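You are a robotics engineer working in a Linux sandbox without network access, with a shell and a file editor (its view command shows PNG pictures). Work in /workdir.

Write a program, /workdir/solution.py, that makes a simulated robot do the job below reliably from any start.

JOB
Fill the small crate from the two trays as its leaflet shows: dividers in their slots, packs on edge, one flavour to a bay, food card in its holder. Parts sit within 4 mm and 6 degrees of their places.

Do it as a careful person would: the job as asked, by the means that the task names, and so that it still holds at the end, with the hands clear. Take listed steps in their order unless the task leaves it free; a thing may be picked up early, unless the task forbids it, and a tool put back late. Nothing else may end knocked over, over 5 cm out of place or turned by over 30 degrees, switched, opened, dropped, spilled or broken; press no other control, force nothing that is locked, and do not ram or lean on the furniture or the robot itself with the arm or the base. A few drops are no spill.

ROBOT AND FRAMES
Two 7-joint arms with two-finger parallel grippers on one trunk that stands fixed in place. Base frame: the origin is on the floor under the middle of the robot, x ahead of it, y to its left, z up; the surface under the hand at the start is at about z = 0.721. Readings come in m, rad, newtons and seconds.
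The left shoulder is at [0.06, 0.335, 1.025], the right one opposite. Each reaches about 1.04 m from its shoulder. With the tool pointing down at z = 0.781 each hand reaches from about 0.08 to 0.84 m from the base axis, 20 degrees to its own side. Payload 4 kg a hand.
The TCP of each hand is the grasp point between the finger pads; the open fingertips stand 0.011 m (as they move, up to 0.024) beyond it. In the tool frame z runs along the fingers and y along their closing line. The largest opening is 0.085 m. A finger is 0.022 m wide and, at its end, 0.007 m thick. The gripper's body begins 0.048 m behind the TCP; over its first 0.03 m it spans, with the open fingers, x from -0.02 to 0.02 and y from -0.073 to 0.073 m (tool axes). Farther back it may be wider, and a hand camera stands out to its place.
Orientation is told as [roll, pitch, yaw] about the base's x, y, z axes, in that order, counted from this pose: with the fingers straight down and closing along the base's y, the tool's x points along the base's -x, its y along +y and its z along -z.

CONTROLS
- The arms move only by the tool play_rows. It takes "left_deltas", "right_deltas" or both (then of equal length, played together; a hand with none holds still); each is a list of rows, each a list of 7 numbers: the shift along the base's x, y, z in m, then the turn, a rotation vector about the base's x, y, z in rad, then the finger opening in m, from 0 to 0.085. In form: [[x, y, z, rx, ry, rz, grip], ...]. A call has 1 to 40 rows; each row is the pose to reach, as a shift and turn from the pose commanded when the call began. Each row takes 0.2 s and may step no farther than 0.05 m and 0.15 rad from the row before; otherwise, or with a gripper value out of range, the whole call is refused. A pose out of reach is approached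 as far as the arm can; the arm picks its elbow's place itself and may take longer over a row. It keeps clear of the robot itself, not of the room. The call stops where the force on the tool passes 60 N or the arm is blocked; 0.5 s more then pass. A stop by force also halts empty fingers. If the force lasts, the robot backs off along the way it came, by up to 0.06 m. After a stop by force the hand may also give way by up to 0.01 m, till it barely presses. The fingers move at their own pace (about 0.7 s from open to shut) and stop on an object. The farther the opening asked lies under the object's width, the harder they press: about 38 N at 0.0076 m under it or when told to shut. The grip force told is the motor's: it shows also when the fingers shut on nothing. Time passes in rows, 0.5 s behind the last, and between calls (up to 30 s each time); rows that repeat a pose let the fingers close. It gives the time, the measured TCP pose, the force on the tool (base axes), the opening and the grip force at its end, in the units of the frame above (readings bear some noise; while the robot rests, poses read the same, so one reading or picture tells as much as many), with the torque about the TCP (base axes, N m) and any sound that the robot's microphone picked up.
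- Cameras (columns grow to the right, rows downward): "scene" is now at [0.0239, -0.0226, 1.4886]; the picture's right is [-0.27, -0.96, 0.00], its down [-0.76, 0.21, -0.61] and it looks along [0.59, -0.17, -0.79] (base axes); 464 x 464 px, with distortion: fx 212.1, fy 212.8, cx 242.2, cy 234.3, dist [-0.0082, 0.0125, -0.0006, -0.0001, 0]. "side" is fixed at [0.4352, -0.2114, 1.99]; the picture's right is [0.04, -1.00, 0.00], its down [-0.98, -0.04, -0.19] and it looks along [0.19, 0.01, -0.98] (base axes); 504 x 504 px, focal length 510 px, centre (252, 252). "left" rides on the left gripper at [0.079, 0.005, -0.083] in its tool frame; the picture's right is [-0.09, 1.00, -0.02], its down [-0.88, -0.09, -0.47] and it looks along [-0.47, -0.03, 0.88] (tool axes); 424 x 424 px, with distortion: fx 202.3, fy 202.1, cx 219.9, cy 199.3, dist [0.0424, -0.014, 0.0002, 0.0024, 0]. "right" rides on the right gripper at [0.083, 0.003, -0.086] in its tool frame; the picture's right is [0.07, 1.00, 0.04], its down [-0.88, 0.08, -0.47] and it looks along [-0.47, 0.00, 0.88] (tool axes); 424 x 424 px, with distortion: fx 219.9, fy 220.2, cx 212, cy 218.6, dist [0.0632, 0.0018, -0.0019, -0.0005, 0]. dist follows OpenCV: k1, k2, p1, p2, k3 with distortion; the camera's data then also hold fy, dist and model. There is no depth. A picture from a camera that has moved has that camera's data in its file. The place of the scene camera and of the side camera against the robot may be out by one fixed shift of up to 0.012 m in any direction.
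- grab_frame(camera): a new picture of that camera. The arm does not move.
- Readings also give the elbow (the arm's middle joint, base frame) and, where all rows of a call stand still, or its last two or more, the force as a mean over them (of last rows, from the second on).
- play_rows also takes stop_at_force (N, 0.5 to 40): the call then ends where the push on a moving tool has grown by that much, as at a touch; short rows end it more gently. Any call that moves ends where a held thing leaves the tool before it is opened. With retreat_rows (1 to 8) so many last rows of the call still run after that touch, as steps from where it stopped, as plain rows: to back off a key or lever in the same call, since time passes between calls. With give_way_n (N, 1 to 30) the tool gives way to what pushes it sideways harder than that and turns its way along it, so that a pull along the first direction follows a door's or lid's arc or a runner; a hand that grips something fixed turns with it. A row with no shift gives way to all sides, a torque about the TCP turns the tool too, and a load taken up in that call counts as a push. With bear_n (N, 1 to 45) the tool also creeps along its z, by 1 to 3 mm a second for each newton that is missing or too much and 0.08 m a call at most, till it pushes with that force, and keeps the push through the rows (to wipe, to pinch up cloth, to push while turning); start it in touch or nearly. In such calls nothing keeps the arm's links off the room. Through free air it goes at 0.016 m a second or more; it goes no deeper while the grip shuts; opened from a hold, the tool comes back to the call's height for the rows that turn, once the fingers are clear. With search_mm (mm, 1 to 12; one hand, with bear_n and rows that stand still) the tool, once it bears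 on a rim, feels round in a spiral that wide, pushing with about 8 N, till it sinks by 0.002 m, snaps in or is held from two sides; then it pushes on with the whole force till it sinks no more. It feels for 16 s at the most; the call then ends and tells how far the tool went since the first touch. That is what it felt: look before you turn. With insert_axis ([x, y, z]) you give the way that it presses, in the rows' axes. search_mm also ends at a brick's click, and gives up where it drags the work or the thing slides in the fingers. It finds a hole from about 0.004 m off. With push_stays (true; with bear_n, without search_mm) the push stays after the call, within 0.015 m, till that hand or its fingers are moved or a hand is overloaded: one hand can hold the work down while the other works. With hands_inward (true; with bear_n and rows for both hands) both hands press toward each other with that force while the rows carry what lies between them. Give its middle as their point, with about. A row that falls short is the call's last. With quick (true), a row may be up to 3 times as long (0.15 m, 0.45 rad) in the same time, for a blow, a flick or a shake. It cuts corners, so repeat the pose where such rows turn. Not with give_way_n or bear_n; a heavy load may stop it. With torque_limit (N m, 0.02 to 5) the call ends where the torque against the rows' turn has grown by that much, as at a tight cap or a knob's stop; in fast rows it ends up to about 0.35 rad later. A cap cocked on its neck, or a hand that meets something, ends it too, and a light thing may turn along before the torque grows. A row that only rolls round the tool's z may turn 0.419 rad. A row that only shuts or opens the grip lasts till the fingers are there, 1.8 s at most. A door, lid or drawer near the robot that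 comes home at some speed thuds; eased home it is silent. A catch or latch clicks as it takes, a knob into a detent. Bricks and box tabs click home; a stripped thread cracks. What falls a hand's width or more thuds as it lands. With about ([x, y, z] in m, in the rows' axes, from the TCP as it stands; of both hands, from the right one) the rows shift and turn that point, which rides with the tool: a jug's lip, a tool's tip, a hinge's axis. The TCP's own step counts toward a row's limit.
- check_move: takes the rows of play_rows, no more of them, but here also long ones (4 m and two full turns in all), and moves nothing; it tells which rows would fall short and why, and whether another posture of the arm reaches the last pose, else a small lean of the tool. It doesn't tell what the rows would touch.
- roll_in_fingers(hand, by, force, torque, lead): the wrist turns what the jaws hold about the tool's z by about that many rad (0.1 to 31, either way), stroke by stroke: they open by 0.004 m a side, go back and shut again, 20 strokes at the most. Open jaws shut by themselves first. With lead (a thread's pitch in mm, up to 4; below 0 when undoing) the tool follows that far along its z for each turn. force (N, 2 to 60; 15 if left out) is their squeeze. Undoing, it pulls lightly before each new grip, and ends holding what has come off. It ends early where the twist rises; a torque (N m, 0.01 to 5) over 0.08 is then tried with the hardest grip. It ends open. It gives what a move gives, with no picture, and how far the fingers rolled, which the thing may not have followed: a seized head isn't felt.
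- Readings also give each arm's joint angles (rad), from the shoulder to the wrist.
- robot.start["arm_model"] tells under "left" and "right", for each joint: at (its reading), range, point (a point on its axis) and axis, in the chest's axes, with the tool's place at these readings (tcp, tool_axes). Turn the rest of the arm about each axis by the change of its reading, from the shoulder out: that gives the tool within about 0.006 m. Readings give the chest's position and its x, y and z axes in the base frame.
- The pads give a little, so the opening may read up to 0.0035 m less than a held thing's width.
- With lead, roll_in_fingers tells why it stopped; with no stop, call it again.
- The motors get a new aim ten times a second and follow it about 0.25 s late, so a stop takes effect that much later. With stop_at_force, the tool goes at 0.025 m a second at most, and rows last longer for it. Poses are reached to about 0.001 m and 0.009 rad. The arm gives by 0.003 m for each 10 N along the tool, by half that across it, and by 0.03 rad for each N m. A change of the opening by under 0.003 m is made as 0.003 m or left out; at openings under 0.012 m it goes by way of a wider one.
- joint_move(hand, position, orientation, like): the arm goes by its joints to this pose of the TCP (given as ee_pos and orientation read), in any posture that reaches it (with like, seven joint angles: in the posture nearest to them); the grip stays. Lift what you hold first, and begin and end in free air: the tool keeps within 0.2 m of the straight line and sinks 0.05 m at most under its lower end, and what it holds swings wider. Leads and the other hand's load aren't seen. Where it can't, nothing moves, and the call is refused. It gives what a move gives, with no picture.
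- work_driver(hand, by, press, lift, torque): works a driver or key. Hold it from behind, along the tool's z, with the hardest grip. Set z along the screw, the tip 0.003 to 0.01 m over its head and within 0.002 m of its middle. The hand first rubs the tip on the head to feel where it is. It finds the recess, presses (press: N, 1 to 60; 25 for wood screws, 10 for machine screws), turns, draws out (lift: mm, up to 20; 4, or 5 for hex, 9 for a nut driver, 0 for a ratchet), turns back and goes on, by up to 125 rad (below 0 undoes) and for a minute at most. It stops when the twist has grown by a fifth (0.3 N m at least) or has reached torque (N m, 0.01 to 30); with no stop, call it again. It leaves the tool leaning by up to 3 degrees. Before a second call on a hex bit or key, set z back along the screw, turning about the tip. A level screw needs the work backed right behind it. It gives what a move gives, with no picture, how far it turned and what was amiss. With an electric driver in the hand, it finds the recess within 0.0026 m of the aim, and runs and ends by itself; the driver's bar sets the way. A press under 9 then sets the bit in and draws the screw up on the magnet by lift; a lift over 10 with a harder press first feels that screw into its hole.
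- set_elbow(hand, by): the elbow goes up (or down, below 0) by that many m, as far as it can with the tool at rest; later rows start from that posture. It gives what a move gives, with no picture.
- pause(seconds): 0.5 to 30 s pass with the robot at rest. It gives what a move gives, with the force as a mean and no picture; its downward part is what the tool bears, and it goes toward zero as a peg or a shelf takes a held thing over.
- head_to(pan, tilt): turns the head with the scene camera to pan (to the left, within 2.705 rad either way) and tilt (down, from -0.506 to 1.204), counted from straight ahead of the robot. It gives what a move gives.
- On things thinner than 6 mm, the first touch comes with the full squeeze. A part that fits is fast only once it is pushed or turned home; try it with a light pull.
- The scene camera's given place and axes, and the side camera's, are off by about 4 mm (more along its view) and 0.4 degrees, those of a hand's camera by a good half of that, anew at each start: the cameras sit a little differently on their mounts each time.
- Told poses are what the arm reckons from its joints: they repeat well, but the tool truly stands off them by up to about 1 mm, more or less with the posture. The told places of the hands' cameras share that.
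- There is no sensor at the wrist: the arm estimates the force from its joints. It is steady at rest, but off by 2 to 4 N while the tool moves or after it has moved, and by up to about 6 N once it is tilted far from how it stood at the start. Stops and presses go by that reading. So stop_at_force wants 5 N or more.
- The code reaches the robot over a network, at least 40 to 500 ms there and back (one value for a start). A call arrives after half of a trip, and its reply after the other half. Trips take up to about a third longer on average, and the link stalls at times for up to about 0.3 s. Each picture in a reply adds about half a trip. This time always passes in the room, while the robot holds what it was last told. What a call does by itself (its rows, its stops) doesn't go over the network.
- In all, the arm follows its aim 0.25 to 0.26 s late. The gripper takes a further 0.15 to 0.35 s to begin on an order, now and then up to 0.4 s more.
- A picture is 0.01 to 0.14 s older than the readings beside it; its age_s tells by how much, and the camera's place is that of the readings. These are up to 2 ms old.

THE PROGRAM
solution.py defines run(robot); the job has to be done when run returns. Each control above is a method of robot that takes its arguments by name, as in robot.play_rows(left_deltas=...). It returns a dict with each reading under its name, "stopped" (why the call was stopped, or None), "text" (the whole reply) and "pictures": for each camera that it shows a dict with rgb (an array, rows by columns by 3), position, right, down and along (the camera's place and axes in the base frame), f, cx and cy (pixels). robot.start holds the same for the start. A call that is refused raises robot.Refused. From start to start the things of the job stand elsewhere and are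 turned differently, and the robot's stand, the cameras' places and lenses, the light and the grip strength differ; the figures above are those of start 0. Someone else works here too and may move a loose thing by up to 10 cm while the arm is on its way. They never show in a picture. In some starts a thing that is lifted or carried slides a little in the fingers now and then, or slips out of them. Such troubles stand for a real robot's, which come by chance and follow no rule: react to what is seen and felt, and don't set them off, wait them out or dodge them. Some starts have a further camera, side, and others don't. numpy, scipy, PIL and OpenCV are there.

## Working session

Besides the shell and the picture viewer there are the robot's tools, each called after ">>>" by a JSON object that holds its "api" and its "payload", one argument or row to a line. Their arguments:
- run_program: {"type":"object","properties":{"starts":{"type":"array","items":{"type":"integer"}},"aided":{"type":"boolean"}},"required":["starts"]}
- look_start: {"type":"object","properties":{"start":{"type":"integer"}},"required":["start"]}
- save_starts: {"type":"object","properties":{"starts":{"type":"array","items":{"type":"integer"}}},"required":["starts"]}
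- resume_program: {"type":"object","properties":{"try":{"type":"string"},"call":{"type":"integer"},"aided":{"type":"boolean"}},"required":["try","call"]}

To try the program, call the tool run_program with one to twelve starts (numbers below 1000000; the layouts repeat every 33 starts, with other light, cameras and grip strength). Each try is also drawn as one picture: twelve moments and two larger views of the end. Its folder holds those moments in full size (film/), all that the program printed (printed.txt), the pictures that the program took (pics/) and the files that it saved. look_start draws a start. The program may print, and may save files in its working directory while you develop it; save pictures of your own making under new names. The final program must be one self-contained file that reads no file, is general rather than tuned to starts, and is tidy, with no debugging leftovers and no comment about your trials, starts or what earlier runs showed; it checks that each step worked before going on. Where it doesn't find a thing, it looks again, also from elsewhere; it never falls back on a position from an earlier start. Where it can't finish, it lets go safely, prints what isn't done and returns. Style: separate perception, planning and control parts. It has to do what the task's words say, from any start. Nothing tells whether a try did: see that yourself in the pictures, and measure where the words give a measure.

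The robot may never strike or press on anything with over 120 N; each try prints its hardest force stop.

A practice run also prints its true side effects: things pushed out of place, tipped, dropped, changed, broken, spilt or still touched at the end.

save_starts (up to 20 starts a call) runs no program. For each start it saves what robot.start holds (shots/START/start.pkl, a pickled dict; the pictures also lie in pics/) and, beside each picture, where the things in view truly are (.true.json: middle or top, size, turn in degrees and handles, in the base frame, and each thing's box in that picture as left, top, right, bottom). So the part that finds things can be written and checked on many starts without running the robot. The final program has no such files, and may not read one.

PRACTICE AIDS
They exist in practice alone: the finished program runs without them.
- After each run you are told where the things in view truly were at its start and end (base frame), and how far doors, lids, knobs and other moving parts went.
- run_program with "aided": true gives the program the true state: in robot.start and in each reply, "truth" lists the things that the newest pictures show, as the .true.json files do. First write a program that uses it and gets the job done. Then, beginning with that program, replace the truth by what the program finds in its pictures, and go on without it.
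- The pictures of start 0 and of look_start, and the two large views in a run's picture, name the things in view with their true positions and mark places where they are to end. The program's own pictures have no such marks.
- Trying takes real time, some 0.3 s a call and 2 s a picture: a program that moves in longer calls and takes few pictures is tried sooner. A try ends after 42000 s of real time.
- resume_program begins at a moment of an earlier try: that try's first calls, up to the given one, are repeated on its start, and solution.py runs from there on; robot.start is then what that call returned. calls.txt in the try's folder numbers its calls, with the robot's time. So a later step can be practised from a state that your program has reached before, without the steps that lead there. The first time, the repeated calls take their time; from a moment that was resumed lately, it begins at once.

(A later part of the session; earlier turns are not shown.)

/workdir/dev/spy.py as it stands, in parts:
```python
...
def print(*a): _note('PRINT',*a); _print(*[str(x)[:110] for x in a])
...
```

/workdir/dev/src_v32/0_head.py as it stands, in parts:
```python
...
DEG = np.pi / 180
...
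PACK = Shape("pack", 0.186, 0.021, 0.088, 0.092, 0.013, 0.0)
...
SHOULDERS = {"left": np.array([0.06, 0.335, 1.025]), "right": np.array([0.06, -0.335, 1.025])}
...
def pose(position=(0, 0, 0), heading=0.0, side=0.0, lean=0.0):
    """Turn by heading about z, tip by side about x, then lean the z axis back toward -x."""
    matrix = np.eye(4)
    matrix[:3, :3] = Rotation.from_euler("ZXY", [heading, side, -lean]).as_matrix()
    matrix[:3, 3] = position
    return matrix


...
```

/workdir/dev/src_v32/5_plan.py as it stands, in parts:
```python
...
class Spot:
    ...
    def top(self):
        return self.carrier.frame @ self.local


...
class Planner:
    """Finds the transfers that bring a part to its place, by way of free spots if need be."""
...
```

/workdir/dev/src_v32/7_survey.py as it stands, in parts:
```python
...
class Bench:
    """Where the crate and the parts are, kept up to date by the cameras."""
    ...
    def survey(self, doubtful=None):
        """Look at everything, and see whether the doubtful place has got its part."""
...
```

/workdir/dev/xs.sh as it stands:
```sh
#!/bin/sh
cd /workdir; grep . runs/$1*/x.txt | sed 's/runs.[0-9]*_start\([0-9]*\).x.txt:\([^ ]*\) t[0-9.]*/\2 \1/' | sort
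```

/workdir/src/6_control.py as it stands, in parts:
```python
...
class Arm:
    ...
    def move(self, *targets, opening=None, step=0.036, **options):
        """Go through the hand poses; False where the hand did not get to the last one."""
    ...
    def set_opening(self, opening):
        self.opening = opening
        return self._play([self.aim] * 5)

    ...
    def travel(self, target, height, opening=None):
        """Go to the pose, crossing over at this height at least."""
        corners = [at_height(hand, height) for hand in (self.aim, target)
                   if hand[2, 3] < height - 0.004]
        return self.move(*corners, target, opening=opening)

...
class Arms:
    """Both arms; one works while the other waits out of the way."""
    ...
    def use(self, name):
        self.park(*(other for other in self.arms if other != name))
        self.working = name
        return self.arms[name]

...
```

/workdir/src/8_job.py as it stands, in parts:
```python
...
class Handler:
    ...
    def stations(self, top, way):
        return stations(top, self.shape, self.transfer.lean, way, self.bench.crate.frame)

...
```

```bash
cd /workdir && sed -n 1,30p dev/x9.py; cat runs/035_start134/x.txt; sed -n 1,30p dev/x10.py; cat runs/036_start134/x.txt; cat dev/x6.py | tail -12; cat runs/02[789]_start118/printed.txt runs/03[01]_start118/printed.txt
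```

```text
def pl(a,poses,g,**k):
    a.opening=g/1e3; return a._play(poses,**k)
def variant(name,a,H,k,c):
    s=(-1)**k; U=H@pose(lean=-angles_of(H)[2]); T=lambda **kw: U@pose(**kw)@np.linalg.inv(U)@H
    if name=='off': G=T(position=(0,s*.0035,0)); a.move(G,opening=.034,step=.003); t=a.reply['time']; pl(a,[G],c)
    if name=='yaw': G=T(heading=s*7*DEG); a.move(G,opening=.034,step=.005); t=a.reply['time']; pl(a,[G],c)
    if name=='side': G=T(side=s*6*DEG); a.move(G,opening=.034,step=.005); t=a.reply['time']; pl(a,[G],c)
    if name=='desc': a.move(raised(H,.008),opening=.034,step=.005); t=a.reply['time']; pl(a,[H],c)
    if name=='rise': a.move(raised(H,-.004),opening=.034,step=.005); t=a.reply['time']; pl(a,[raised(H,z/1e3) for z in (-2,0,2,4,6)],c)
    if name=='slide': a.move(T(position=(0,s*.003,0)),opening=.034,step=.003); t=a.reply['time']; pl(a,[T(position=(0,s*y/1e3,0)) for y in (1.5,0,-1.5,-3)],c)
    if name=='quick': a.move(H,opening=.034); t=a.reply['time']; pl(a,[H],c,quick=True)
    if name=='give': a.move(H,opening=.034); t=a.reply['time']; pl(a,[H],c,give_way_n=20)
    return a.reply['time']-t
NAMES='off yaw side desc rise slide quick give'.split()
def run(robot):
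    arms=Arms(robot); b=Bench(robot,arms)
    b.survey(); P=Planner(b.crate.frame); F=open('x.txt','w'); n=int(b.crate.frame[0,3]*1e3)
    for sp in b.stock:
        if sp.shape is not PACK or sp.holds in (None,'chocolate'): continue
        o=[(lean,arm,P.way(sp,arm,lean,P.UPRIGHT)) for lean in P.LEANS for arm in SIDES]; o=[x for x in o if x[2]]
        if not o: continue
        lean,arm,(_,way)=o[0]; a=arms.use(arm); at=stations(sp.top,PACK,lean,way,b.crate.frame)
        a.travel(at.above,arms.height,.034); a.move(at.above,at.astride,step=.005,stop_at_force=10)
        n+=1; name=NAMES[n%len(NAMES)]; out=[]
        for k in range(10):
            dt=variant(name,a,at.astride,k,19.2); bad='left' in a.stopped; f0=a.squeeze; w0=a.width
            a.reply=robot.pause(seconds=1.5)
            out.append('%s%.1f/%.0f%s'%('(%.1f/%.0f)'%(w0*1e3,f0) if abs(f0-a.squeeze)>2 else '',a.width*1e3,a.squeeze,'!'*bad))
            if bad or a.squeeze<2.7: break
va l | 20.4/5.4 t2.6 20.4/4.9 20.4/4.8 | 20.4/4.7 t2.6 20.4/4.6 20.4/4.6 | 20.0/15.2 t2.6 20.0/3.6 20.0/4.3 | 20.0/4.4 t2.5 20.0/3.4 20.0/3.8 | 20.0/4.1 t2.6 20.0/4.2 20.0/4.2 | 20.0/3.1 t2.6 20.0/3.8 20.0/4.1
st l | 20.4/5.7 t2.6 20.4/6.4 20.4/5.8 | 20.4/4.2 t2.7 20.4/4.5 20.4/4.7 | 20.4/4.6 t2.8 20.4/4.8 20.4/4.1 | 19.6/0.6! t2.6 20.0/2.1 20.0/2.4
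pa l | 20.4/5.2 t2.6 20.4/5.6 20.4/5.0 | 20.4/4.3 t2.6 20.4/5.0 20.4/4.7 | 20.4/3.9 t2.6 20.4/4.0 20.4/4.2 | 19.2/0.5! t2.6 19.2/0.1 19.2/0.1
st l | 20.4/3.7 t2.6 20.4/4.4 20.4/4.6 | 22.8/1.0 t2.6 19.2/0.0 19.2/0.0

def pl(a,poses,g,**k):
    a.opening=g/1e3; return a._play(poses,**k)
SEQ={'dither':[19.2,19.6]*4+[19.2],'relax':[18,18,18.2,18.4,18.6,18.8,19,19.2],'pulse':[16]+[19.2]*5,
 'creep':[20.4,20.4,20.2,20,19.8,19.6,19.4,19.2,19.2],'ramp':[31,28,25,22.2,19.2,19.2,19.2,19.2],'slow':list(np.arange(33.2,19,-.5)),
 'dither2':[19.2,17.9]*4+[19.2],'fine':[20.4]*5+list(np.arange(20.4,18.9,-.05))}
def variant(name,a,H,k,c):
    a.move(H,opening=.034); t=a.reply['time']; G=SEQ[name]; n=len(G)
    R=[[0,0,.003*((n-1-i)%2),0,0,0,float(g)/1e3] for i,g in enumerate(G)]
    if n%2: R=[[0,0,.003,0,0,0,.034]]+R
    a.reply=a.robot.play_rows(**{a.name+'_deltas':R}); a.stopped=a.reply['stopped'] or ''; a.opening=G[-1]/1e3
    if a.stopped: a.aim=a.hand
    return a.reply['time']-t
NAMES=list(SEQ)
def run(robot):
    arms=Arms(robot); b=Bench(robot,arms)
    b.survey(); P=Planner(b.crate.frame); F=open('x.txt','w'); n=int(b.crate.frame[0,3]*1e3)
    for sp in b.stock:
        if sp.shape is not PACK or sp.holds in (None,'chocolate'): continue
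        o=[(lean,arm,P.way(sp,arm,lean,P.UPRIGHT)) for lean in P.LEANS for arm in SIDES]; o=[x for x in o if x[2]]
        if not o: continue
        lean,arm,(_,way)=o[0]; a=arms.use(arm); at=stations(sp.top,PACK,lean,way,b.crate.frame)
        a.travel(at.above,arms.height,.034); a.move(at.above,at.astride,step=.005,stop_at_force=10)
        n+=1; name=NAMES[n%len(NAMES)]; out=[]
        for k in range(10):
            dt=variant(name,a,at.astride,k,19.2); bad='left' in a.stopped; f0=a.squeeze; w0=a.width
            a.reply=robot.pause(seconds=1.5)
            out.append('%s%.1f/%.0f%s'%('(%.1f/%.0f)'%(w0*1e3,f0) if abs(f0-a.squeeze)>2 else '',a.width*1e3,a.squeeze,'!'*bad))
            if bad or a.squeeze<2.7: break
            a.set_opening(.034)
va l 17.4 | t1.3 20.0/10.2 20.0/10.8 | t1.2 20.0/10.7 20.0/10.6 | t1.2 20.0/8.1 19.6/11.0 | t1.2 20.0/8.5 19.6/10.8 | t1.3 20.0/9.0 19.6/11.3
st l 19.2 | t1.2 20.4/7.4 20.4/7.5 | t1.2 20.4/5.3 20.4/5.0 | t1.2 20.4/4.4 20.4/4.5 | t1.3 19.2/11.5 20.0/1.8
pa l 17.4 | t1.2 19.2/10.8 19.2/10.8 | t1.2 19.2/10.6 19.2/11.2 | t1.3 19.2/8.3 19.2/8.7 | t1.3 19.2/8.4 19.2/7.6 | t1.4 19.2/8.0 19.2/8.2
ch l 19.2 | t1.3 21.2/19.4 21.2/19.5 | t1.3 21.2/19.6 21.2/19.8 | t1.2 21.2/19.8 21.2/19.7 | t1.3 21.2/20.0 21.2/20.4 | t1.3 21.2/19.6 21.2/18.9
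st l 17.4 | t1.2 19.2/9.9 19.2/10.1 | t1.3 19.6/8.3 19.6/8.1 | t1.2 19.6/7.8 19.6/7.7 | t1.2 19.6/7.7 19.6/8.0 | t1.3 19.6/7.6 19.6/8.3
or l 19.2 | t1.2 20.4/4.7 20.4/4.1 | t1.3 19.2/12.3 20.0/1.6
        if not o: continue
        lean,arm,(_,way)=o[0]; a=arms.use(arm); at=stations(sp.top,PACK,lean,way,b.crate.frame)
        a.travel(at.above,arms.height,.034); a.move(at.above,at.astride,step=.005,stop_at_force=10); out=[]
        for c in (20.8,20.4,20,19.6,19.2,18.8,18.4)[:3 if sp.holds=='chocolate' else 9]:
            out.append('|%.1f:'%c)
            for k in range(1 if sp.holds=='chocolate' else 3):
                rows(a,[34]*2); rows(a,[c]*4); s=a.stopped
                if s: rows(a,[c]*4)
                out.append('%.1f/%.1f%s'%(a.width*1e3,a.squeeze,'!' if s else ''))
                if s: break
        print(sp.holds[:2],arm[0],*out,file=F,flush=True)
        a.set_opening(.034); a.move(at.above,step=.005)
near l 0 19.6/0!
deep l 0 20.4/8 20.4/5 20.4/4 20.8/5 21.6/1! 19.2/0
off l 0 20.4/5 20.4/4 20.4/4 19.6/2! 19.6/1 20.0/1 20.0/0
slow r 0 19.6/3! 20.0/1 20.0/2 19.6/3 20.0/2 20.0/1 19.6/3 20.0/1
moving r 0 20.4/5 20.4/4 20.4/5 28.3/2! 19.2/0
base r 0 20.4/4 19.6/3! 20.0/0
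wide r 0 18.9/0!
near r 25 20.4/5 20.4/4 20.4/4 29.3/0!
17.4 va l 0 n 1 17.2/0! ..
16.8 st l 0 n 20 18.5/10 18.5/10 18.5/8 .. 18.5/10 18.5/9
16.2 pa l 0 n 2 17.9/9 16.8/0! ..
18 va r 0 n 20 20.0/8 20.0/8 20.0/8 .. 20.0/8 20.0/8
17.4 or r 0 n 20 19.2/10 19.2/9 19.6/9 .. 19.6/8 19.6/8
16.8 st r 0 n 1 16.8/0! ..
16.2 or r 0 n 20 18.5/9 18.5/8 18.5/8 .. 17.5/9 17.9/8
18 pa r 25 n 20 20.0/10 20.0/9 20.0/9 .. 20.0/8 20.0/8
(21.1, 18.05) va l 0 n 12 (21.6/0.2)19.2/9 (21.2/0.0)19.6/5 .. (21.2/0.5)19.2/8 (21.2/0.3)19.2/8
(20.8, 17.75) st l 0 n 2 (21.2/0.6)19.2/6 (20.8/0.4)18.5/3! ..
(20.5, 17.45) pa l 0 n 1 (20.8/2.2)17.2/0! ..
(20.8, 16.8) va r 0 n 12 (21.2/1.2)18.5/9 (21.2/0.4)18.5/8 .. (21.2/0.0)17.5/1 (20.8/0.1)17.5/3
(21.1, 18.05) or r 0 n 2 (21.6/0.1)19.6/6 (21.2/0.1)17.5/0! ..
(20.8, 17.75) st r 0 n 1 (21.2/1.6)26.0/1! ..
(20.5, 17.45) or r 0 n 1 (21.2/1.0)17.2/0! ..
(20.8, 16.8) pa r 25 n 12 (21.2/0.6)18.5/8 (20.8/0.1)17.9/10 .. (21.2/0.1)18.5/8 (21.2/0.1)17.9/10
(39, 17.2) va l 0 n 14 18.5/10 18.9/9 18.9/9 .. 18.9/8
(32, 19.2) st l 0 n 1 19.6/2! ..
(39, 19.2) pa l 0 n 2 20.4/5 18.9/0! ..
(32, 17.2) va r 0 n 14 19.2/11 19.2/11 19.2/9 .. 19.2/8
(39, 17.2) or r 0 n 14 19.2/11 19.2/11 19.2/9 .. 19.2/8
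(32, 19.2) st r 0 n 4 20.4/5 20.4/4 20.4/4 .. 18.9/0!
(39, 19.2) or r 0 n 4 20.4/5 20.4/4 20.4/4 .. 20.4/0!
(32, 17.2) pa r 25 n 3 18.5/7 18.5/6 17.2/1! ..
(34, 17.4) va l 0 n 25 19.2/10 19.2/10 19.2/10 .. 18.9/8
(34, 17.7) st l 0 n 25 19.2/9 19.2/9 19.2/6 .. 18.9/4
(34, 18) pa l 0 n 3 19.2/7 19.6/5 27.6/0! ..
(34, 18.3) va r 0 n 2 20.0/9 18.5/0! ..
(34, 17.4) or r 0 n 25 19.6/10 19.6/9 19.6/9 .. 19.6/8
(34, 17.7) st r 0 n 2 19.2/9 19.2/3! ..
(34, 18) or r 0 n 6 19.2/8 19.6/5 19.2/8 .. 18.9/0!
(34, 18.3) pa r 25 n 6 20.0/10 20.0/9 20.0/10 .. 18.5/0!
```

```bash
cd /workdir && sed -n 15,40p dev/x8.py; cat runs/033_start131/x.txt | cut -c1-230 | head -4; cat runs/033_start118/x.txt | cut -c1-200 | sed 's/|20.8:[^|]*//'; for r in 037 038 039 040; do echo == $r; sh dev/xs.sh $r | cut -c1-120; done
```

```text
        a.travel(at.above,arms.height,.038); a.move(at.above,at.astride,step=.005,stop_at_force=10)
        n+=1; c=(19.2,17.4)[n%2]; out=[c]
        for k in range(5):
            play(a,[38]*3,-4); robot.pause(seconds=.5); t0=robot.pause(seconds=.5)['time']; play(a,[c],12)
            out.append('| t%.1f %.1f/%.1f%s'%(a.reply['time']-t0,a.width*1e3,a.squeeze,'!' if a.stopped else ''))
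            fr=[robot.grab_frame(camera=arm)['pictures'][arm] for _ in range(12)]
            a.reply=robot.pause(seconds=1)
            out.append('%.1f/%.1f'%(a.width*1e3,a.squeeze))
            V.append((n,k,[(f['rgb'],f.get('age_s')) for f in fr],a.squeeze))
            if a.squeeze<2.5: break
        print(sp.holds[:2],arm[0],*out,file=F,flush=True)
        a.set_opening(.034); a.move(at.above,step=.005)
    pickle.dump(V,open('v.pkl','wb'))
va l |20.8: 21.1/0.8 21.1/0.8 21.1/0.5 |20.4: 21.1/1.7 20.7/2.2 21.1/0.9 |20.0: 20.7/1.9 20.7/2.5 20.7/2.5 |19.6: 20.7/2.3 20.7/2.1 20.7/2.5 |19.2: 20.7/3.8 20.7/3.3 20.7/2.9 |18.8: 20.7/3.8 20.4/5.0 20.4/4.9 |18.4: 20.4/5.0 20.4/
st l |20.8: 21.5/0.2 21.1/1.6 21.1/0.7 |20.4: 20.7/2.1 21.1/0.6 20.7/1.4 |20.0: 20.7/2.1 20.7/2.2 20.7/2.7 |19.6: 20.7/3.0 20.7/2.8 20.7/2.8 |19.2: 20.7/2.1 20.7/2.3 20.7/3.0 |18.8: 20.7/5.1 20.4/5.0 20.4/5.1 |18.4: 20.4/5.2 20.4/
pa l |20.8: 21.1/0.2 21.1/0.3 21.1/0.0 |20.4: 21.1/1.4 21.1/0.5 20.7/1.8 |20.0: 20.7/2.6 20.7/2.9 20.7/2.3 |19.6: 20.7/2.9 20.7/2.2 20.7/2.6 |19.2: 20.7/2.8 20.7/2.4 20.7/2.2 |18.8: 20.7/4.0 20.4/4.3 20.4/5.7 |18.4: 20.4/4.8 20.4/
ch l |20.8: 21.1/0.2 |20.4: 21.1/2.3 |20.0: 21.1/19.1
va l |20.4: 20.8/2.2 21.2/1.1 20.8/2.7 |20.0: 20.8/3.6 20.4/3.6 20.0/0.1! |19.6: 20.0/0.0 20.0/0.0 20.0/0.0 |19.2: 18.9/0.0 18.9/0.0 18.9/0.0 |18.8: 18.9/0.0 18.9/0.0
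st l |20.4: 20.8/2.0 21.2/0.6 20.8/2.4 |20.0: 20.8/3.3 20.4/3.9 19.6/0.0! |19.6: 19.6/0.0 19.6/0.0 19.6/0.1 |19.2: 19.6/0.1 19.6/0.1 19.6/0.0 |18.8: 18.5/0.1 18.5/0.1
pa l |20.4: 20.8/2.2 21.2/1.0 20.8/2.8 |20.0: 20.8/3.8 20.8/3.9 20.4/4.1 |19.6: 20.8/4.1 20.8/3.9 20.8/4.6 |19.2: 18.9/0.0! |18.8: 18.9/0.2 18.9/0.1 18.9/0.1 |18.4: 1
ch r |20.4: 21.6/40.4 |20.0: 21.6/20.6
va r |20.4: 20.8/2.2 21.2/0.8 20.8/2.4 |20.0: 20.8/3.9 20.4/3.7 20.0/0.0! |19.6: 20.0/0.1 20.0/0.1 20.0/0.0 |19.2: 19.2/0.1 19.2/0.1 19.2/0.1 |18.8: 19.2/0.1 18.9/0.1
ch r |20.4: 21.2/4.1 |20.0: 21.2/20.1
or r |20.4: 20.8/1.7 21.2/1.6 20.8/3.0 |20.0: 20.8/2.9 20.0/0.0! |19.6: 20.0/0.0 20.0/0.0 20.0/0.1 |19.2: 18.9/0.1 18.9/0.1 18.9/0.0 |18.8: 18.9/0.1 18.9/0.0 18.9/0.0
st r |20.4: 20.8/2.2 21.2/0.9 20.8/2.5 |20.0: 20.8/3.2 20.4/3.9 19.6/0.1! |19.6: 19.6/0.0 19.6/0.1 19.6/0.0 |19.2: 19.6/0.1 19.6/0.1 19.6/0.0 |18.8: 18.5/0.0 18.5/0.0
ch r |20.4: 21.2/4.5 |20.0: 21.2/20.1
or r |20.4: 20.8/2.4 21.2/1.5 20.8/2.8 |20.0: 20.8/3.6 19.6/0.1! |19.6: 19.6/0.1 19.6/0.0 19.2/0.1 |19.2: 19.2/0.1 19.2/0.0 19.2/0.1 |18.8: 19.2/0.1 19.2/0.0 19.2/0.1
pa r |20.4: 20.8/2.2 21.2/1.0 20.8/2.8 |20.0: 20.8/3.8 20.4/3.8 20.4/0.1! |19.6: 19.2/0.1 19.2/0.1 19.2/0.1 |19.2: 19.2/0.0 19.2/0.1 19.2/0.1 |18.8: 19.2/0.0 19.2/0.1
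== 037
desc 118 pa r 1 (18.9/12)18.9/0
desc 134 pa l 2 (20.0/2)18.8/8 19.6/2
desc 134 va r 2 20.4/4 (19.2/12)19.2/0
desc 137 st l 3 (19.2/13)19.8/3 19.5/4 19.8/2
give 118 va r 2 20.8/5 (18.9/12)20.0/0
give 134 pa l 1 19.6/3!
give 137 va r 1 19.5/0!
off 118 or r 4 20.4/6 20.4/5 (19.2/13)19.6/3 19.2/0!
off 134 or r 1 (19.6/13)20.0/1
off 137 st r 1 19.5/3!
off 137 va l 2 20.5/5 (19.5/12)20.5/0
quick 118 pa l 2 20.4/5 (17.5/25)19.6/0
quick 134 va l 3 20.4/4 20.4/4 (19.6/14)19.6/0
quick 137 pa l 1 (18.9/12)19.8/1
rise 118 va l 5 20.0/7 20.4/5 20.4/4 20.4/4 19.6/1!
rise 134 st l 1 19.6/0!
rise 137 or l 4 20.5/6 20.5/5 20.5/5 18.9/0!
side 118 or r 2 20.8/6 (18.5/9)19.6/2
side 134 pa r 10 20.8/6 20.8/8 20.8/5 20.8/7 20.8/5 20.4/8 20.8/6 20.4/8 20.8/5 20.8/7
side 134 st l 7 20.8/6 20.8/8 20.8/5 20.8/8 20.8/6 20.8/8 (20.0/4)19.6/0
side 137 or r 1 (20.5/8)18.9/0
side 137 pa l 1 (29.1/0)19.5/3!
slide 118 st l 1 19.2/2!
slide 134 or l 1 19.2/0!
slide 137 pa l 3 20.5/6 20.5/5 19.5/0!
yaw 118 st r 6 20.8/9 20.8/5 20.8/7 20.4/9 20.8/6 20.0/3!
yaw 134 or r 3 21.2/10 21.2/9 (20.4/10)19.2/0
yaw 134 va l 10 21.6/9 21.6/10 21.6/8 21.6/10 21.6/9 21.6/10 21.6/8 21.6/10 21.6/8 21.6/8
yaw 137 st l 1 19.5/2!
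yaw 137 va r 4 21.1/11 21.1/8 20.8/6 19.5/0
== 038
creep 134 pa l 1 19.2/0
creep 134 va r 1 19.6/0
creep 137 st l 1 19.8/4!
dither 134 or r 1 18.8/0
dither 137 st r 3 19.8/10 19.8/4 19.5/0
dither 137 va l 2 20.5/5 18.9/0
dither2 134 va l 6 20.0/10 19.6/10 19.6/9 19.6/10 19.6/9 17.6/0
dither2 137 pa l 1 19.5/0
fine 134 pa l 1 21.6/0!
fine 137 va r 1 20.5/4!
pulse 134 pa r 4 20.4/6 20.4/5 20.4/4 20.0/1
pulse 134 st l 2 20.4/5 20.0/2
pulse 137 or r 1 19.5/0
pulse 137 pa l 1 19.2/1
ramp 134 st l 8 20.4/6 20.4/5 20.4/5 20.4/5 20.4/5 20.4/5 20.4/4 19.2/0!
ramp 137 or l 1 19.2/2!
relax 134 or r 10 20.0/8 20.4/8 20.4/8 19.6/3 19.2/6 19.6/4 19.2/8 19.2/6 19.6/4 19.2/9
relax 134 va l 10 20.4/8 20.4/8 20.4/8 20.4/8 20.4/8 20.4/8 20.4/8 20.4/8 20.4/8 20.4/8
relax 137 st l 10 19.8/9 19.8/8 19.8/8 19.8/8 19.8/8 19.8/8 19.8/8 19.8/9 19.8/8 19.8/8
relax 137 va r 10 19.8/10 19.8/9 19.8/9 19.8/9 19.8/8 19.8/8 19.8/9 19.8/9 19.8/8 19.2/0
slow 134 or l 6 20.4/5 20.4/5 20.4/8 20.4/5 20.4/4 19.2/0!
slow 137 pa l 4 20.5/7 20.5/5 20.5/5 19.8/5!
== 039
17.85 120 va r 16 19.1/10 19.7/8 19.1/9 19.1/9 19.1/10 19.1/9 19.1/8 19.1/10 19.7/6 19.1/10 19.7/6 19.1/8 19.1/9 19.7/6 
17.85 134 va l 16 19.6/10 19.6/9 19.6/9 20.0/8 20.0/8 20.0/8 20.0/8 20.0/8 20.0/8 20.0/8 20.0/8 20.0/8 20.0/8 20.0/9 20.
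17.85 134 va l 16 20.0/11 20.0/11 20.0/11 20.0/9 20.0/10 20.0/8 20.0/8 20.0/10 20.0/9 20.0/8 20.0/11 20.0/9 20.0/10 20.0
17.85 134 va r 16 20.0/9 19.6/10 19.6/9 19.6/8 19.6/8 19.6/8 19.6/8 19.6/8 19.6/8 19.6/8 19.6/8 19.6/8 19.6/8 19.6/8 19.
17.85 137 or r 11 19.8/8 19.5/8 19.5/8 19.5/9 19.2/9 19.2/8 19.2/10 19.2/6 19.2/9 19.2/6 18.2/0!
17.85 137 pa l 16 19.5/10 19.5/10 19.8/9 19.8/9 19.8/9 19.8/9 19.8/9 19.8/8 19.8/9 19.8/8 19.8/8 19.8/9 19.8/9 19.8/8 19
17.85 137 va l 8 19.5/9 19.2/9 19.2/6 19.2/8 19.2/6 19.2/9 19.2/6 18.2/2!
18.55 120 pa l 10 20.0/8 20.0/8 20.0/6 19.7/9 20.0/6 19.7/9 20.0/6 19.7/9 20.0/5 19.1/2!
18.55 120 va r 12 20.3/8 20.3/8 20.0/9 20.0/9 20.0/9 20.0/10 20.0/9 20.0/9 20.0/9 20.0/9 20.0/9 (13.9/22)18.8/0
18.55 134 or l 16 20.4/7 20.4/8 20.0/9 20.0/9 20.0/8 20.0/9 20.0/10 20.0/10 20.4/6 20.0/7 20.0/9 20.0/9 20.4/5 20.0/8 20
18.55 134 pa r 1 (18.4/11)18.4/0
18.55 137 or l 3 19.5/8 19.8/5 18.9/1!
18.55 137 va r 16 19.8/10 19.8/10 20.5/6 19.8/8 19.8/10 19.8/8 19.8/10 19.8/10 19.8/9 19.8/9 19.8/9 19.8/9 19.8/10 19.8/
18.7 120 st l 16 20.3/9 20.0/8 20.0/9 20.0/9 20.0/9 20.0/9 20.0/8 20.0/10 20.0/9 20.0/9 20.0/9 20.3/8 20.0/9 20.3/8 20.0
18.7 120 st r 9 20.3/6 20.3/8 20.0/9 20.0/9 20.0/9 20.0/6 20.0/9 20.0/6 (19.7/13)18.3/0
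18.7 134 or r 16 20.4/6 20.0/9 20.4/6 20.0/9 20.4/6 20.0/9 20.4/6 20.0/9 20.4/6 20.0/9 20.4/5 20.0/8 20.4/5 20.0/9 20.4/
18.7 134 st l 2 20.0/8 (19.6/9)18.4/0
18.7 137 st l 3 20.5/7 19.8/8 (19.8/9)18.9/0
18.7 137 st r 8 19.8/10 19.8/10 20.5/6 19.8/8 19.8/9 20.5/6 19.8/9 (19.5/16)18.9/0
18.85 120 pa r 12 20.3/5 20.0/8 20.3/5 20.0/9 20.3/6 20.0/9 20.3/6 20.0/8 20.3/6 20.0/9 20.3/6 19.7/3!
18.85 120 va l 16 20.3/9 20.0/9 20.3/6 20.0/8 20.3/6 20.3/8 20.0/9 20.3/5 20.0/9 20.3/5 20.0/9 20.3/6 20.3/8 20.0/9 20.3
18.85 134 or r 2 20.4/5 19.6/3!
18.85 134 pa l 4 20.4/6 20.0/8 20.4/6 19.2/0!
18.85 137 pa l 3 19.8/8 20.5/6 19.5/2!
18.85 137 va r 2 20.5/6 (19.8/9)18.9/0
19.55 120 or r 1 20.0/0!
19.55 134 pa l 16 20.8/4 20.8/4 20.4/4 20.4/4 20.4/4 20.4/4 20.4/4 20.4/4 20.4/4 20.4/4 20.4/4 20.4/4 20.4/4 20.4/4 20.8
19.55 134 st l 1 (18.0/28)19.6/0
19.55 137 pa l 16 20.8/4 20.5/4 20.5/4 20.5/4 20.5/4 20.5/4 20.5/4 20.5/5 20.5/4 20.5/4 20.5/4 20.5/5 20.5/4 20.5/4 20.5
19.55 137 st l 16 20.5/4 20.5/4 20.5/4 20.5/4 20.5/5 20.5/5 20.5/5 20.5/4 20.5/5 20.5/4 20.5/4 20.5/4 20.5/4 20.5/5 20.5
== 040
A 134 pa l 1 20.8/2
A 134 st l 12 20.8/3 20.8/4 20.8/4 20.8/4 20.8/5 20.4/4 20.4/4 20.8/4 20.8/4 20.4/4 20.8/4 20.4/4
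A 137 pa l 1 20.8/2
A 137 st l 12 20.8/4 20.8/4 20.5/4 20.5/4 20.5/4 20.5/4 20.5/4 20.5/4 20.5/4 20.5/4 20.5/4 20.5/4
B 134 or r 12 20.8/4 20.8/4 20.8/4 20.8/4 20.8/3 20.8/5 20.8/4 20.8/4 20.8/4 20.8/4 20.8/3 20.8/4
B 134 pa l 12 20.8/4 20.8/4 20.4/4 20.8/4 20.4/4 20.4/4 20.4/3 20.4/4 20.8/4 20.4/4 20.4/4 20.8/4
B 137 pa l 12 20.5/5 20.5/5 20.5/5 20.5/5 20.5/4 20.5/4 20.5/5 20.5/4 20.5/5 20.5/4 20.5/5 20.5/4
B 137 va r 12 20.8/4 20.8/4 20.8/4 20.5/4 20.5/4 20.5/4 20.5/4 20.5/4 20.5/4 20.5/4 20.5/4 20.5/4
C 134 or r 1 19.2/0
C 134 st l 1 18.8/1
C 137 st l 12 20.5/4 19.8/5 20.5/4 19.8/4 20.5/4 19.8/5 20.5/5 20.5/4 20.5/5 20.5/5 20.5/4 20.5/4
C 137 st r 12 20.5/7 20.5/5 20.5/5 20.5/5 20.5/5 20.5/5 20.5/4 20.5/4 20.5/5 20.5/4 20.5/4 20.5/5
D 134 or l 4 20.0/4 20.0/3 19.6/4 20.0/2
D 134 pa r 5 20.4/4 20.4/4 20.4/7 20.4/7 19.2/0
D 137 or l 7 20.5/5 20.5/5 19.8/6 20.5/5 19.8/8 19.8/5 19.5/0
D 137 va r 3 19.8/4 19.8/3 19.8/2
E 134 va l 12 20.4/6 20.4/8 20.4/6 20.4/7 20.4/5 20.4/7 20.4/6 20.4/8 20.4/6 20.4/7 20.4/8 20.4/5
E 134 va l 12 20.4/6 20.4/8 20.4/8 20.4/6 20.4/7 20.4/5 20.4/8 20.4/8 20.4/7 20.4/7 20.4/7 20.4/7
E 134 va r 12 20.4/7 20.4/7 20.4/6 20.4/8 20.0/10 20.4/6 20.0/8 20.4/7 20.4/6 20.0/7 20.4/6 20.0/10
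E 137 or r 12 20.5/7 20.5/6 19.8/8 19.8/6 20.5/5 19.8/7 19.5/9 19.5/5 19.8/5 19.8/5 19.8/4 19.8/4
E 137 pa l 12 20.5/6 20.5/7 19.8/8 20.5/6 20.5/8 20.5/8 19.8/8 19.8/10 20.5/6 19.8/8 20.5/7 20.5/7
E 137 va l 12 20.5/8 20.5/6 19.8/7 20.5/6 20.5/5 19.8/8 20.5/5 19.8/7 19.5/10 19.5/6 19.8/5 19.8/5
```

```bash
cd /workdir && cat dev/mkt.sh mk.sh && cp -r src dev/src_v43 && cat > dev/x15.py <<'E'

def run(robot):
    F=open('x.txt','w'); st={}
    def g(*G,h='left'):
        r=robot.play_rows(**{h+'_deltas':[[0,0,0,0,0,0,x/1e3] for x in G]}); dt=r['time']-st.get('t',0); st['t']=r['time']; st['dt']=dt
        return '%.1f'%(r[h+'_gripper_width']*1e3)
    def P(*a): print(*a,file=F,flush=True)
    g(34,34,34)
    P('sweep',*['%.1f:%s>%s'%(c,g(34,34,34),g(c,c,c,c)) for c in np.arange(22,17,-.2)])
    P('sweepup',*['%.1f:%s>%s'%(c,g(34,34,34),g(c,c,c,c)) for c in np.arange(17,22,.2)])
    P('rep18.7',*['%s>%s'%(g(34,34,34),g(*[18.7]*4)) for c in range(8)])
    P('starts19.5',*['%.1f:%s>%s'%(o,g(o,o,o),g(*[19.5]*4)) for o in np.arange(30,36,.3)])
    for d in (.5,1,1.4,1.8,2.2,2.6,3.1):
        o=[]
        for s in (1,-1):
            g(34,34,34); o+=[g(*[20]*4),g(*[20+s*d]*5),g(*[20+s*d]*5),'|']
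        P('small',d,*o)
    g(34,34,34); g(*[20]*4); P('creepup',*['%.1f:%s'%(c,g(c,c,c,c)) for c in np.arange(20.4,28,.4)])
    g(40,40,40); g(*[28]*4); P('creepdn',*['%.1f:%s'%(c,g(c,c,c,c)) for c in np.arange(27.6,19,-.4)])
E
sh dev/mkt.sh dev/x15.py
```

```text
#!/bin/sh
cd /workdir; cat src/*.py $1 > solution.py; python -c "import solution"
#!/bin/sh
cd /workdir; cat src/*.py > solution.py
[ "$1" = final ] || { cat dev/spy.py; echo "_DONE=${1:-0}"; } >> solution.py
python -c "import solution" && wc -l solution.py
```

>>> {"api": "run_program", "payload": {
  "starts": [134],
  "aided": true
}}

```text
start 134: the program ran to its end; ended at 423 s after 259 calls; force stops 0; side effects: none; picture: runs/044_start134/film.png
truly, at the start (base frame, m): small blue crate middle [0.684, 0.119, 0.769], turned -83.0 degrees; card divider middle [0.516, 0.209, 0.756], turned -83.0 degrees; card divider middle [0.541, -0.006, 0.756], turned 97.0 degrees; card divider middle [0.487, 0.205, 0.756], turned -83.0 degrees; card divider middle [0.512, -0.009, 0.756], turned 97.0 degrees; food card middle [0.471, 0.095, 0.76], turned 97.0 degrees; vanilla tray pack middle [0.446, 0.439, 0.767], turned -83.0 degrees; strawberry tray pack middle [0.486, 0.444, 0.767], turned -83.0 degrees; pandan tray pack middle [0.526, 0.448, 0.767], turned -83.0 degrees; chocolate tray pack middle [0.566, 0.453, 0.767], turned -83.0 degrees; strawberry tray pack middle [0.605, 0.457, 0.767], turned -83.0 degrees; orange tray pack middle [0.645, 0.462, 0.767], turned -83.0 degrees; vanilla tray pack middle [0.685, 0.467, 0.767], turned 97.0 degrees; pandan tray pack middle [0.725, 0.471, 0.767], turned 97.0 degrees; chocolate tray pack middle [0.644, -0.241, 0.767], turned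 100.0 degrees; pandan tray pack middle [0.605, -0.249, 0.767], turned -78.0 degrees
truly, at the end (base frame, m): small blue crate middle [0.684, 0.119, 0.769], turned -83.0 degrees; card divider middle [0.516, 0.209, 0.756], turned -83.0 degrees; card divider middle [0.541, -0.006, 0.756], turned 97.0 degrees; card divider middle [0.487, 0.205, 0.756], turned -83.0 degrees; card divider middle [0.512, -0.009, 0.756], turned 97.0 degrees; food card middle [0.471, 0.095, 0.76], turned 97.0 degrees; vanilla tray pack middle [0.446, 0.439, 0.767], turned -83.0 degrees; strawberry tray pack middle [0.486, 0.444, 0.767], turned -83.0 degrees; pandan tray pack middle [0.526, 0.448, 0.767], turned -83.0 degrees; chocolate tray pack middle [0.566, 0.453, 0.767], turned -83.0 degrees; strawberry tray pack middle [0.605, 0.457, 0.767], turned -83.0 degrees; orange tray pack middle [0.645, 0.462, 0.767], turned -83.0 degrees; vanilla tray pack middle [0.685, 0.467, 0.767], turned 97.0 degrees; pandan tray pack middle [0.725, 0.471, 0.767], turned 97.0 degrees; chocolate tray pack middle [0.644, -0.241, 0.767], turned 100.0 degrees; pandan tray pack middle [0.605, -0.249, 0.767], turned -78.0 degrees
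```

```bash
cd /workdir && cat runs/044_start134/x.txt
```

```text
sweep 22.0:34.0>22.0 21.8:34.0>22.0 21.6:34.0>22.0 21.4:34.0>21.2 21.2:34.0>21.2 21.0:34.0>21.2 20.8:34.0>21.2 20.6:34.0>21.2 20.4:34.0>20.0 20.2:34.0>20.0 20.0:34.0>20.0 19.8:34.0>20.0 19.6:34.0>20.0 19.4:34.0>19.2 19.2:34.0>19.2 19.0:34.0>19.2 18.8:34.0>19.2 18.6:34.0>19.2 18.4:34.0>18.0 18.2:34.0>18.0 18.0:34.0>18.0 17.8:34.0>18.0 17.6:34.0>18.0 17.4:34.0>17.2 17.2:34.0>17.2
sweepup 17.0:34.0>17.2 17.2:34.0>17.2 17.4:34.0>17.2 17.6:34.0>18.0 17.8:34.0>18.0 18.0:34.0>18.0 18.2:34.0>18.0 18.4:34.0>18.0 18.6:34.0>19.2 18.8:34.0>19.2 19.0:34.0>19.2 19.2:34.0>19.2 19.4:34.0>19.2 19.6:34.0>20.0 19.8:34.0>20.0 20.0:34.0>20.0 20.2:34.0>20.0 20.4:34.0>20.0 20.6:34.0>21.2 20.8:34.0>21.2 21.0:34.0>21.2 21.2:34.0>21.2 21.4:34.0>21.2 21.6:34.0>22.0 21.8:34.0>22.0
rep18.7 34.0>19.2 34.0>19.2 34.0>19.2 34.0>19.2 34.0>19.2 34.0>19.2 34.0>19.2 34.0>19.2
starts19.5 30.0:30.0>19.2 30.3:30.0>19.2 30.6:31.2>19.2 30.9:31.2>19.2 31.2:31.2>19.2 31.5:32.0>19.2 31.8:32.0>19.2 32.1:32.0>19.2 32.4:32.0>19.2 32.7:33.2>19.2 33.0:33.2>19.2 33.3:33.2>19.2 33.6:34.0>19.2 33.9:34.0>19.2 34.2:34.0>19.2 34.5:35.2>19.2 34.8:35.2>19.2 35.1:35.2>19.2 35.4:35.2>19.2 35.7:36.0>19.2
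small 0.5 20.0 20.0 20.0 | 20.0 20.0 20.0 |
small 1 20.0 20.0 20.0 | 20.0 20.0 20.0 |
small 1.4 20.0 20.0 20.0 | 20.0 20.0 20.0 |
small 1.8 20.0 20.0 20.0 | 20.0 17.2 17.2 |
small 2.2 20.0 23.2 23.2 | 20.0 16.8 16.8 |
small 2.6 20.0 23.2 23.2 | 20.0 16.8 16.8 |
small 3.1 20.0 23.2 23.2 | 20.0 16.8 16.8 |
creepup 20.4:20.0 20.8:20.0 21.2:20.0 21.6:20.0 22.0:23.2 22.4:23.2 22.8:23.2 23.2:23.2 23.6:23.2 24.0:23.2 24.4:23.2 24.8:26.0 25.2:26.0 25.6:26.0 26.0:26.0 26.4:26.0 26.8:26.0 27.2:26.0 27.6:26.0 28.0:26.0
creepdn 27.6:28.0 27.2:28.0 26.8:28.0 26.4:28.0 26.0:25.2 25.6:25.2 25.2:25.2 24.8:25.2 24.4:25.2 24.0:25.2 23.6:25.2 23.2:25.2 22.8:22.0 22.4:22.0 22.0:22.0 21.6:22.0 21.2:22.0 20.8:22.0 20.4:22.0 20.0:18.8 19.6:18.8 19.2:18.8
```

```bash
cd /workdir && cut -d'|' -f5,6 runs/033_start131/x.txt; cat > dev/x16.py <<'E'

def run(robot):
    arms=Arms(robot); b=Bench(robot,arms); F=open('x.txt','w')
    b.survey(); P=Planner(b.crate.frame); n=0; rng=np.random.default_rng(1)
    for sp in b.stock:
        if sp.shape is not PACK or sp.holds in (None,'chocolate'): continue
        o=[(lean,arm,P.way(sp,arm,lean,P.UPRIGHT)) for lean in P.LEANS for arm in SHOULDERS]; o=[x for x in o if x[2]]
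        if not o: continue
        lean,arm,(_,way)=o[0]; a=arms.use(arm); out=[]; n+=1
        for k,c in enumerate([19.45]*5+[(19.55,18.45,18.55)[n%3]]*2):
            at=stations(sp.top@pose((0,rng.normal()*.0007,0),rng.normal()*DEG),PACK,lean,way,b.crate.frame)
            if k==0: a.travel(at.above,arms.height,.085)
            a.set_opening(.085); w0=a.width; a.set_opening(.032); w1=a.width
            a.move(at.above,at.astride,step=.012); a.set_opening(c/1e3); bad='left' in a.stopped
            a.reply=robot.pause(seconds=1)
            out.append(('%.1f>%.1f '%(w0*1e3,w1*1e3) if k==0 else '|%.2f '%c if k==5 else '')+'%.1f/%.1f%s'%(a.width*1e3,a.squeeze,'!'*bad))
            stop=bad or a.squeeze<2
            a.set_opening(.032); a.move(at.above,step=.02)
            if stop: break
        print(sp.holds[:2],arm[0],*out,file=F,flush=True)
E
sh dev/mkt.sh dev/x16.py
```

```text
19.6: 20.7/2.3 20.7/2.1 20.7/2.5 |19.2: 20.7/3.8 20.7/3.3 20.7/2.9 
19.6: 20.7/3.0 20.7/2.8 20.7/2.8 |19.2: 20.7/2.1 20.7/2.3 20.7/3.0 
19.6: 20.7/2.9 20.7/2.2 20.7/2.6 |19.2: 20.7/2.8 20.7/2.4 20.7/2.2 

19.6: 20.7/2.8 20.7/2.8 20.7/2.6 |19.2: 20.7/2.1 20.7/3.2 20.7/2.5 
19.6: 20.7/2.9 20.7/3.1 20.7/2.4 |19.2: 20.7/2.8 20.7/2.4 20.7/2.4 
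19.6: 20.7/2.1 20.7/2.3 20.7/2.5 |19.2: 20.7/2.6 20.7/2.4 20.7/2.6 
19.6: 20.7/2.6 20.7/2.5 20.7/2.4 |19.2: 20.7/4.3 20.7/3.1 20.7/2.9 
19.6: 20.7/1.9 20.7/2.4 20.7/2.2 |19.2: 20.7/4.3 20.7/2.6 20.7/2.2 

19.6: 20.7/2.7 20.7/3.0 20.7/2.7 |19.2: 20.7/2.0 20.7/2.4 20.7/2.6 
19.6: 20.7/2.5 20.7/2.2 20.7/2.5 |19.2: 20.7/4.1 20.7/3.2 20.7/2.3 

19.6: 20.7/2.6 20.7/2.7 20.7/3.0 |19.2: 20.7/2.7 20.7/2.8 20.7/2.6 
19.6: 20.7/3.0 20.7/2.5 20.7/2.6 |19.2: 20.7/3.8 20.7/2.9 20.7/2.5 
```

>>> {"api": "run_program", "payload": {
  "starts": [134,137,120,207],
  "aided": true
}}

```text
start 134: the program ran to its end; ended at 557 s after 259 calls; force stops 0; side effects: order vanilla broken; order strawberry broken; order strawberry broken; order pandan broken; order pandan broken; order orange broken; picture: runs/045_start134/film.png
truly, at the start (base frame, m): small blue crate middle [0.684, 0.119, 0.769], turned -83.0 degrees; card divider middle [0.516, 0.209, 0.756], turned -83.0 degrees; card divider middle [0.541, -0.006, 0.756], turned 97.0 degrees; card divider middle [0.487, 0.205, 0.756], turned -83.0 degrees; card divider middle [0.512, -0.009, 0.756], turned 97.0 degrees; food card middle [0.471, 0.095, 0.76], turned 97.0 degrees; vanilla tray pack middle [0.446, 0.439, 0.767], turned -83.0 degrees; strawberry tray pack middle [0.486, 0.444, 0.767], turned -83.0 degrees; pandan tray pack middle [0.526, 0.448, 0.767], turned -83.0 degrees; chocolate tray pack middle [0.566, 0.453, 0.767], turned -83.0 degrees; strawberry tray pack middle [0.605, 0.457, 0.767], turned -83.0 degrees; orange tray pack middle [0.645, 0.462, 0.767], turned -83.0 degrees; vanilla tray pack middle [0.685, 0.467, 0.767], turned 97.0 degrees; pandan tray pack middle [0.725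, 0.471, 0.767], turned 97.0 degrees; chocolate tray pack middle [0.644, -0.241, 0.767], turned 100.0 degrees; pandan tray pack middle [0.605, -0.249, 0.767], turned -78.0 degrees
truly, at the end (base frame, m): small blue crate middle [0.684, 0.119, 0.769], turned -83.0 degrees; card divider middle [0.516, 0.209, 0.756], turned -83.0 degrees; card divider middle [0.541, -0.006, 0.756], turned 97.0 degrees; card divider middle [0.487, 0.205, 0.756], turned -83.0 degrees; card divider middle [0.512, -0.009, 0.756], turned 97.0 degrees; food card middle [0.471, 0.095, 0.76], turned 97.0 degrees; vanilla tray pack middle [0.446, 0.439, 0.767], turned -84.0 degrees; strawberry tray pack middle [0.486, 0.444, 0.767], turned -83.0 degrees; pandan tray pack middle [0.526, 0.448, 0.767], turned -83.0 degrees; chocolate tray pack middle [0.566, 0.453, 0.767], turned -83.0 degrees; strawberry tray pack middle [0.605, 0.457, 0.767], turned -83.0 degrees; orange tray pack middle [0.645, 0.461, 0.767], turned -83.0 degrees; vanilla tray pack middle [0.685, 0.467, 0.767], turned 95.0 degrees; pandan tray pack middle [0.725, 0.471, 0.767], turned 97.0 degrees; chocolate tray pack middle [0.644, -0.241, 0.767], turned 100.0 degrees; pandan tray pack middle [0.605, -0.249, 0.767], turned -77.0 degrees

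start 137: the program ran to its end; ended at 553 s after 231 calls; force stops 0; side effects: order strawberry broken; order pandan broken; order strawberry broken; order orange broken; order vanilla broken; order pandan broken; picture: runs/045_start137/film.png
truly, at the start (base frame, m): small blue crate middle [0.7, 0.029, 0.779], turned -84.0 degrees; card divider middle [0.526, 0.133, 0.766], turned -82.0 degrees; card divider middle [0.554, -0.081, 0.766], turned 98.0 degrees; card divider middle [0.497, 0.129, 0.766], turned -82.0 degrees; card divider middle [0.525, -0.085, 0.766], turned 98.0 degrees; food card middle [0.475, 0.021, 0.77], turned 98.0 degrees; vanilla tray pack middle [0.451, 0.368, 0.777], turned -82.0 degrees; strawberry tray pack middle [0.491, 0.373, 0.777], turned -82.0 degrees; pandan tray pack middle [0.53, 0.379, 0.777], turned -82.0 degrees; chocolate tray pack middle [0.57, 0.385, 0.777], turned -82.0 degrees; strawberry tray pack middle [0.61, 0.39, 0.777], turned -82.0 degrees; orange tray pack middle [0.649, 0.396, 0.777], turned -82.0 degrees; vanilla tray pack middle [0.614, -0.321, 0.777], turned 98.0 degrees; pandan tray pack middle [0.728, 0.407, 0.777], turned 98.0 degrees; chocolate tray pack middle [0.733, -0.305, 0.777], turned 97.0 degrees; pandan tray pack middle [0.689, 0.401, 0.777], turned 98.0 degrees
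truly, at the end (base frame, m): small blue crate middle [0.7, 0.029, 0.779], turned -84.0 degrees; card divider middle [0.526, 0.133, 0.766], turned -82.0 degrees; card divider middle [0.554, -0.081, 0.766], turned 98.0 degrees; card divider middle [0.497, 0.129, 0.766], turned -82.0 degrees; card divider middle [0.525, -0.085, 0.766], turned 98.0 degrees; food card middle [0.475, 0.021, 0.77], turned 98.0 degrees; vanilla tray pack middle [0.451, 0.368, 0.777], turned -82.0 degrees; strawberry tray pack middle [0.491, 0.373, 0.777], turned -81.0 degrees; pandan tray pack middle [0.531, 0.379, 0.777], turned -82.0 degrees; chocolate tray pack middle [0.57, 0.385, 0.777], turned -82.0 degrees; strawberry tray pack middle [0.61, 0.39, 0.777], turned -82.0 degrees; orange tray pack middle [0.649, 0.396, 0.777], turned -82.0 degrees; vanilla tray pack middle [0.615, -0.32, 0.777], turned 98.0 degrees; pandan tray pack middle [0.728, 0.407, 0.777], turned 99.0 degrees; chocolate tray pack middle [0.733, -0.305, 0.777], turned 97.0 degrees; pandan tray pack middle [0.69, 0.402, 0.777], turned 96.0 degrees

start 120: the program ran to its end; ended at 387 s after 158 calls; force stops 0; side effects: order vanilla broken; order strawberry broken; picture: runs/045_start120/film.png
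truly, at the start (base frame, m): small blue crate middle [0.756, -0.208, 0.76], turned -100.0 degrees; card divider middle [0.62, -0.075, 0.747], turned -100.0 degrees; card divider middle [0.583, -0.288, 0.747], turned 80.0 degrees; card divider middle [0.592, -0.07, 0.747], turned -100.0 degrees; card divider middle [0.555, -0.283, 0.747], turned 80.0 degrees; food card middle [0.537, -0.164, 0.751], turned 80.0 degrees; vanilla tray pack middle [0.635, 0.249, 0.758], turned -108.0 degrees; strawberry tray pack middle [0.673, 0.237, 0.758], turned -108.0 degrees; pandan tray pack middle [0.711, 0.225, 0.758], turned -108.0 degrees; chocolate tray pack middle [0.749, 0.212, 0.758], turned -108.0 degrees; strawberry tray pack middle [0.788, 0.2, 0.758], turned -108.0 degrees; orange tray pack middle [0.826, 0.188, 0.758], turned -108.0 degrees; vanilla tray pack middle [0.512, -0.502, 0.758], turned -101.0 degrees; pandan tray pack middle [0.902, 0.162, 0.758], turned 72.0 degrees; chocolate tray pack middle [0.629, -0.528, 0.758], turned -103.0 degrees; pandan tray pack middle [0.59, -0.52, 0.758], turned -103.0 degrees
truly, at the end (base frame, m): small blue crate middle [0.756, -0.208, 0.76], turned -100.0 degrees; card divider middle [0.62, -0.075, 0.747], turned -100.0 degrees; card divider middle [0.583, -0.288, 0.747], turned 80.0 degrees; card divider middle [0.592, -0.07, 0.747], turned -100.0 degrees; card divider middle [0.555, -0.283, 0.747], turned 80.0 degrees; food card middle [0.537, -0.164, 0.751], turned 80.0 degrees; vanilla tray pack middle [0.635, 0.25, 0.758], turned -109.0 degrees; strawberry tray pack middle [0.673, 0.237, 0.758], turned -107.0 degrees; pandan tray pack middle [0.711, 0.225, 0.758], turned -108.0 degrees; chocolate tray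 pack middle [0.749, 0.212, 0.758], turned -108.0 degrees; strawberry tray pack middle [0.788, 0.2, 0.758], turned -108.0 degrees; orange tray pack middle [0.826, 0.188, 0.758], turned -108.0 degrees; vanilla tray pack middle [0.512, -0.502, 0.758], turned -101.0 degrees; pandan tray pack middle [0.902, 0.162, 0.758], turned 72.0 degrees; chocolate tray pack middle [0.629, -0.528, 0.758], turned -103.0 degrees; pandan tray pack middle [0.59, -0.519, 0.758], turned -103.0 degrees

start 207: the program ran to its end; ended at 1302 s after 624 calls; force stops 0; side effects: none; picture: runs/045_start207/film.png
truly, at the start (base frame, m): small blue crate middle [0.678, -0.008, 0.773], turned -86.0 degrees; card divider middle [0.515, 0.089, 0.76], turned -86.0 degrees; card divider middle [0.529, -0.126, 0.76], turned 94.0 degrees; card divider middle [0.486, 0.087, 0.76], turned -86.0 degrees; card divider middle [0.5, -0.128, 0.76], turned 94.0 degrees; food card middle [0.464, -0.022, 0.764], turned -86.0 degrees; vanilla tray pack middle [0.457, 0.323, 0.771], turned -86.0 degrees; strawberry tray pack middle [0.497, 0.326, 0.771], turned -86.0 degrees; pandan tray pack middle [0.537, 0.328, 0.771], turned -86.0 degrees; chocolate tray pack middle [0.577, 0.331, 0.771], turned -86.0 degrees; strawberry tray pack middle [0.617, 0.333, 0.771], turned -86.0 degrees; orange tray pack middle [0.657, 0.336, 0.771], turned -86.0 degrees; vanilla tray pack middle [0.739, -0.339, 0.771], turned -83.0 degrees; pandan tray pack middle [0.659, -0.349, 0.771], turned -83.0 degrees; chocolate tray pack middle [0.697, 0.338, 0.771], turned -87.0 degrees; pandan tray pack middle [0.54, -0.362, 0.771], turned -85.0 degrees
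truly, at the end (base frame, m): small blue crate middle [0.678, -0.008, 0.773], turned -86.0 degrees; card divider middle [0.515, 0.089, 0.76], turned -86.0 degrees; card divider middle [0.529, -0.126, 0.76], turned 94.0 degrees; card divider middle [0.486, 0.087, 0.76], turned -86.0 degrees; card divider middle [0.5, -0.128, 0.76], turned 94.0 degrees; food card middle [0.464, -0.022, 0.764], turned -86.0 degrees; vanilla tray pack middle [0.457, 0.323, 0.771], turned -87.0 degrees; strawberry tray pack middle [0.497, 0.325, 0.771], turned -87.0 degrees; pandan tray pack middle [0.537, 0.328, 0.771], turned -87.0 degrees; chocolate tray pack middle [0.577, 0.331, 0.771], turned -86.0 degrees; strawberry tray pack middle [0.616, 0.334, 0.771], turned -87.0 degrees; orange tray pack middle [0.657, 0.336, 0.771], turned -86.0 degrees; vanilla tray pack middle [0.739, -0.339, 0.771], turned -83.0 degrees; pandan tray pack middle [0.659, -0.35, 0.771], turned -83.0 degrees; chocolate tray pack middle [0.696, 0.338, 0.771], turned -87.0 degrees; pandan tray pack middle [0.54, -0.362, 0.771], turned -85.0 degrees
```

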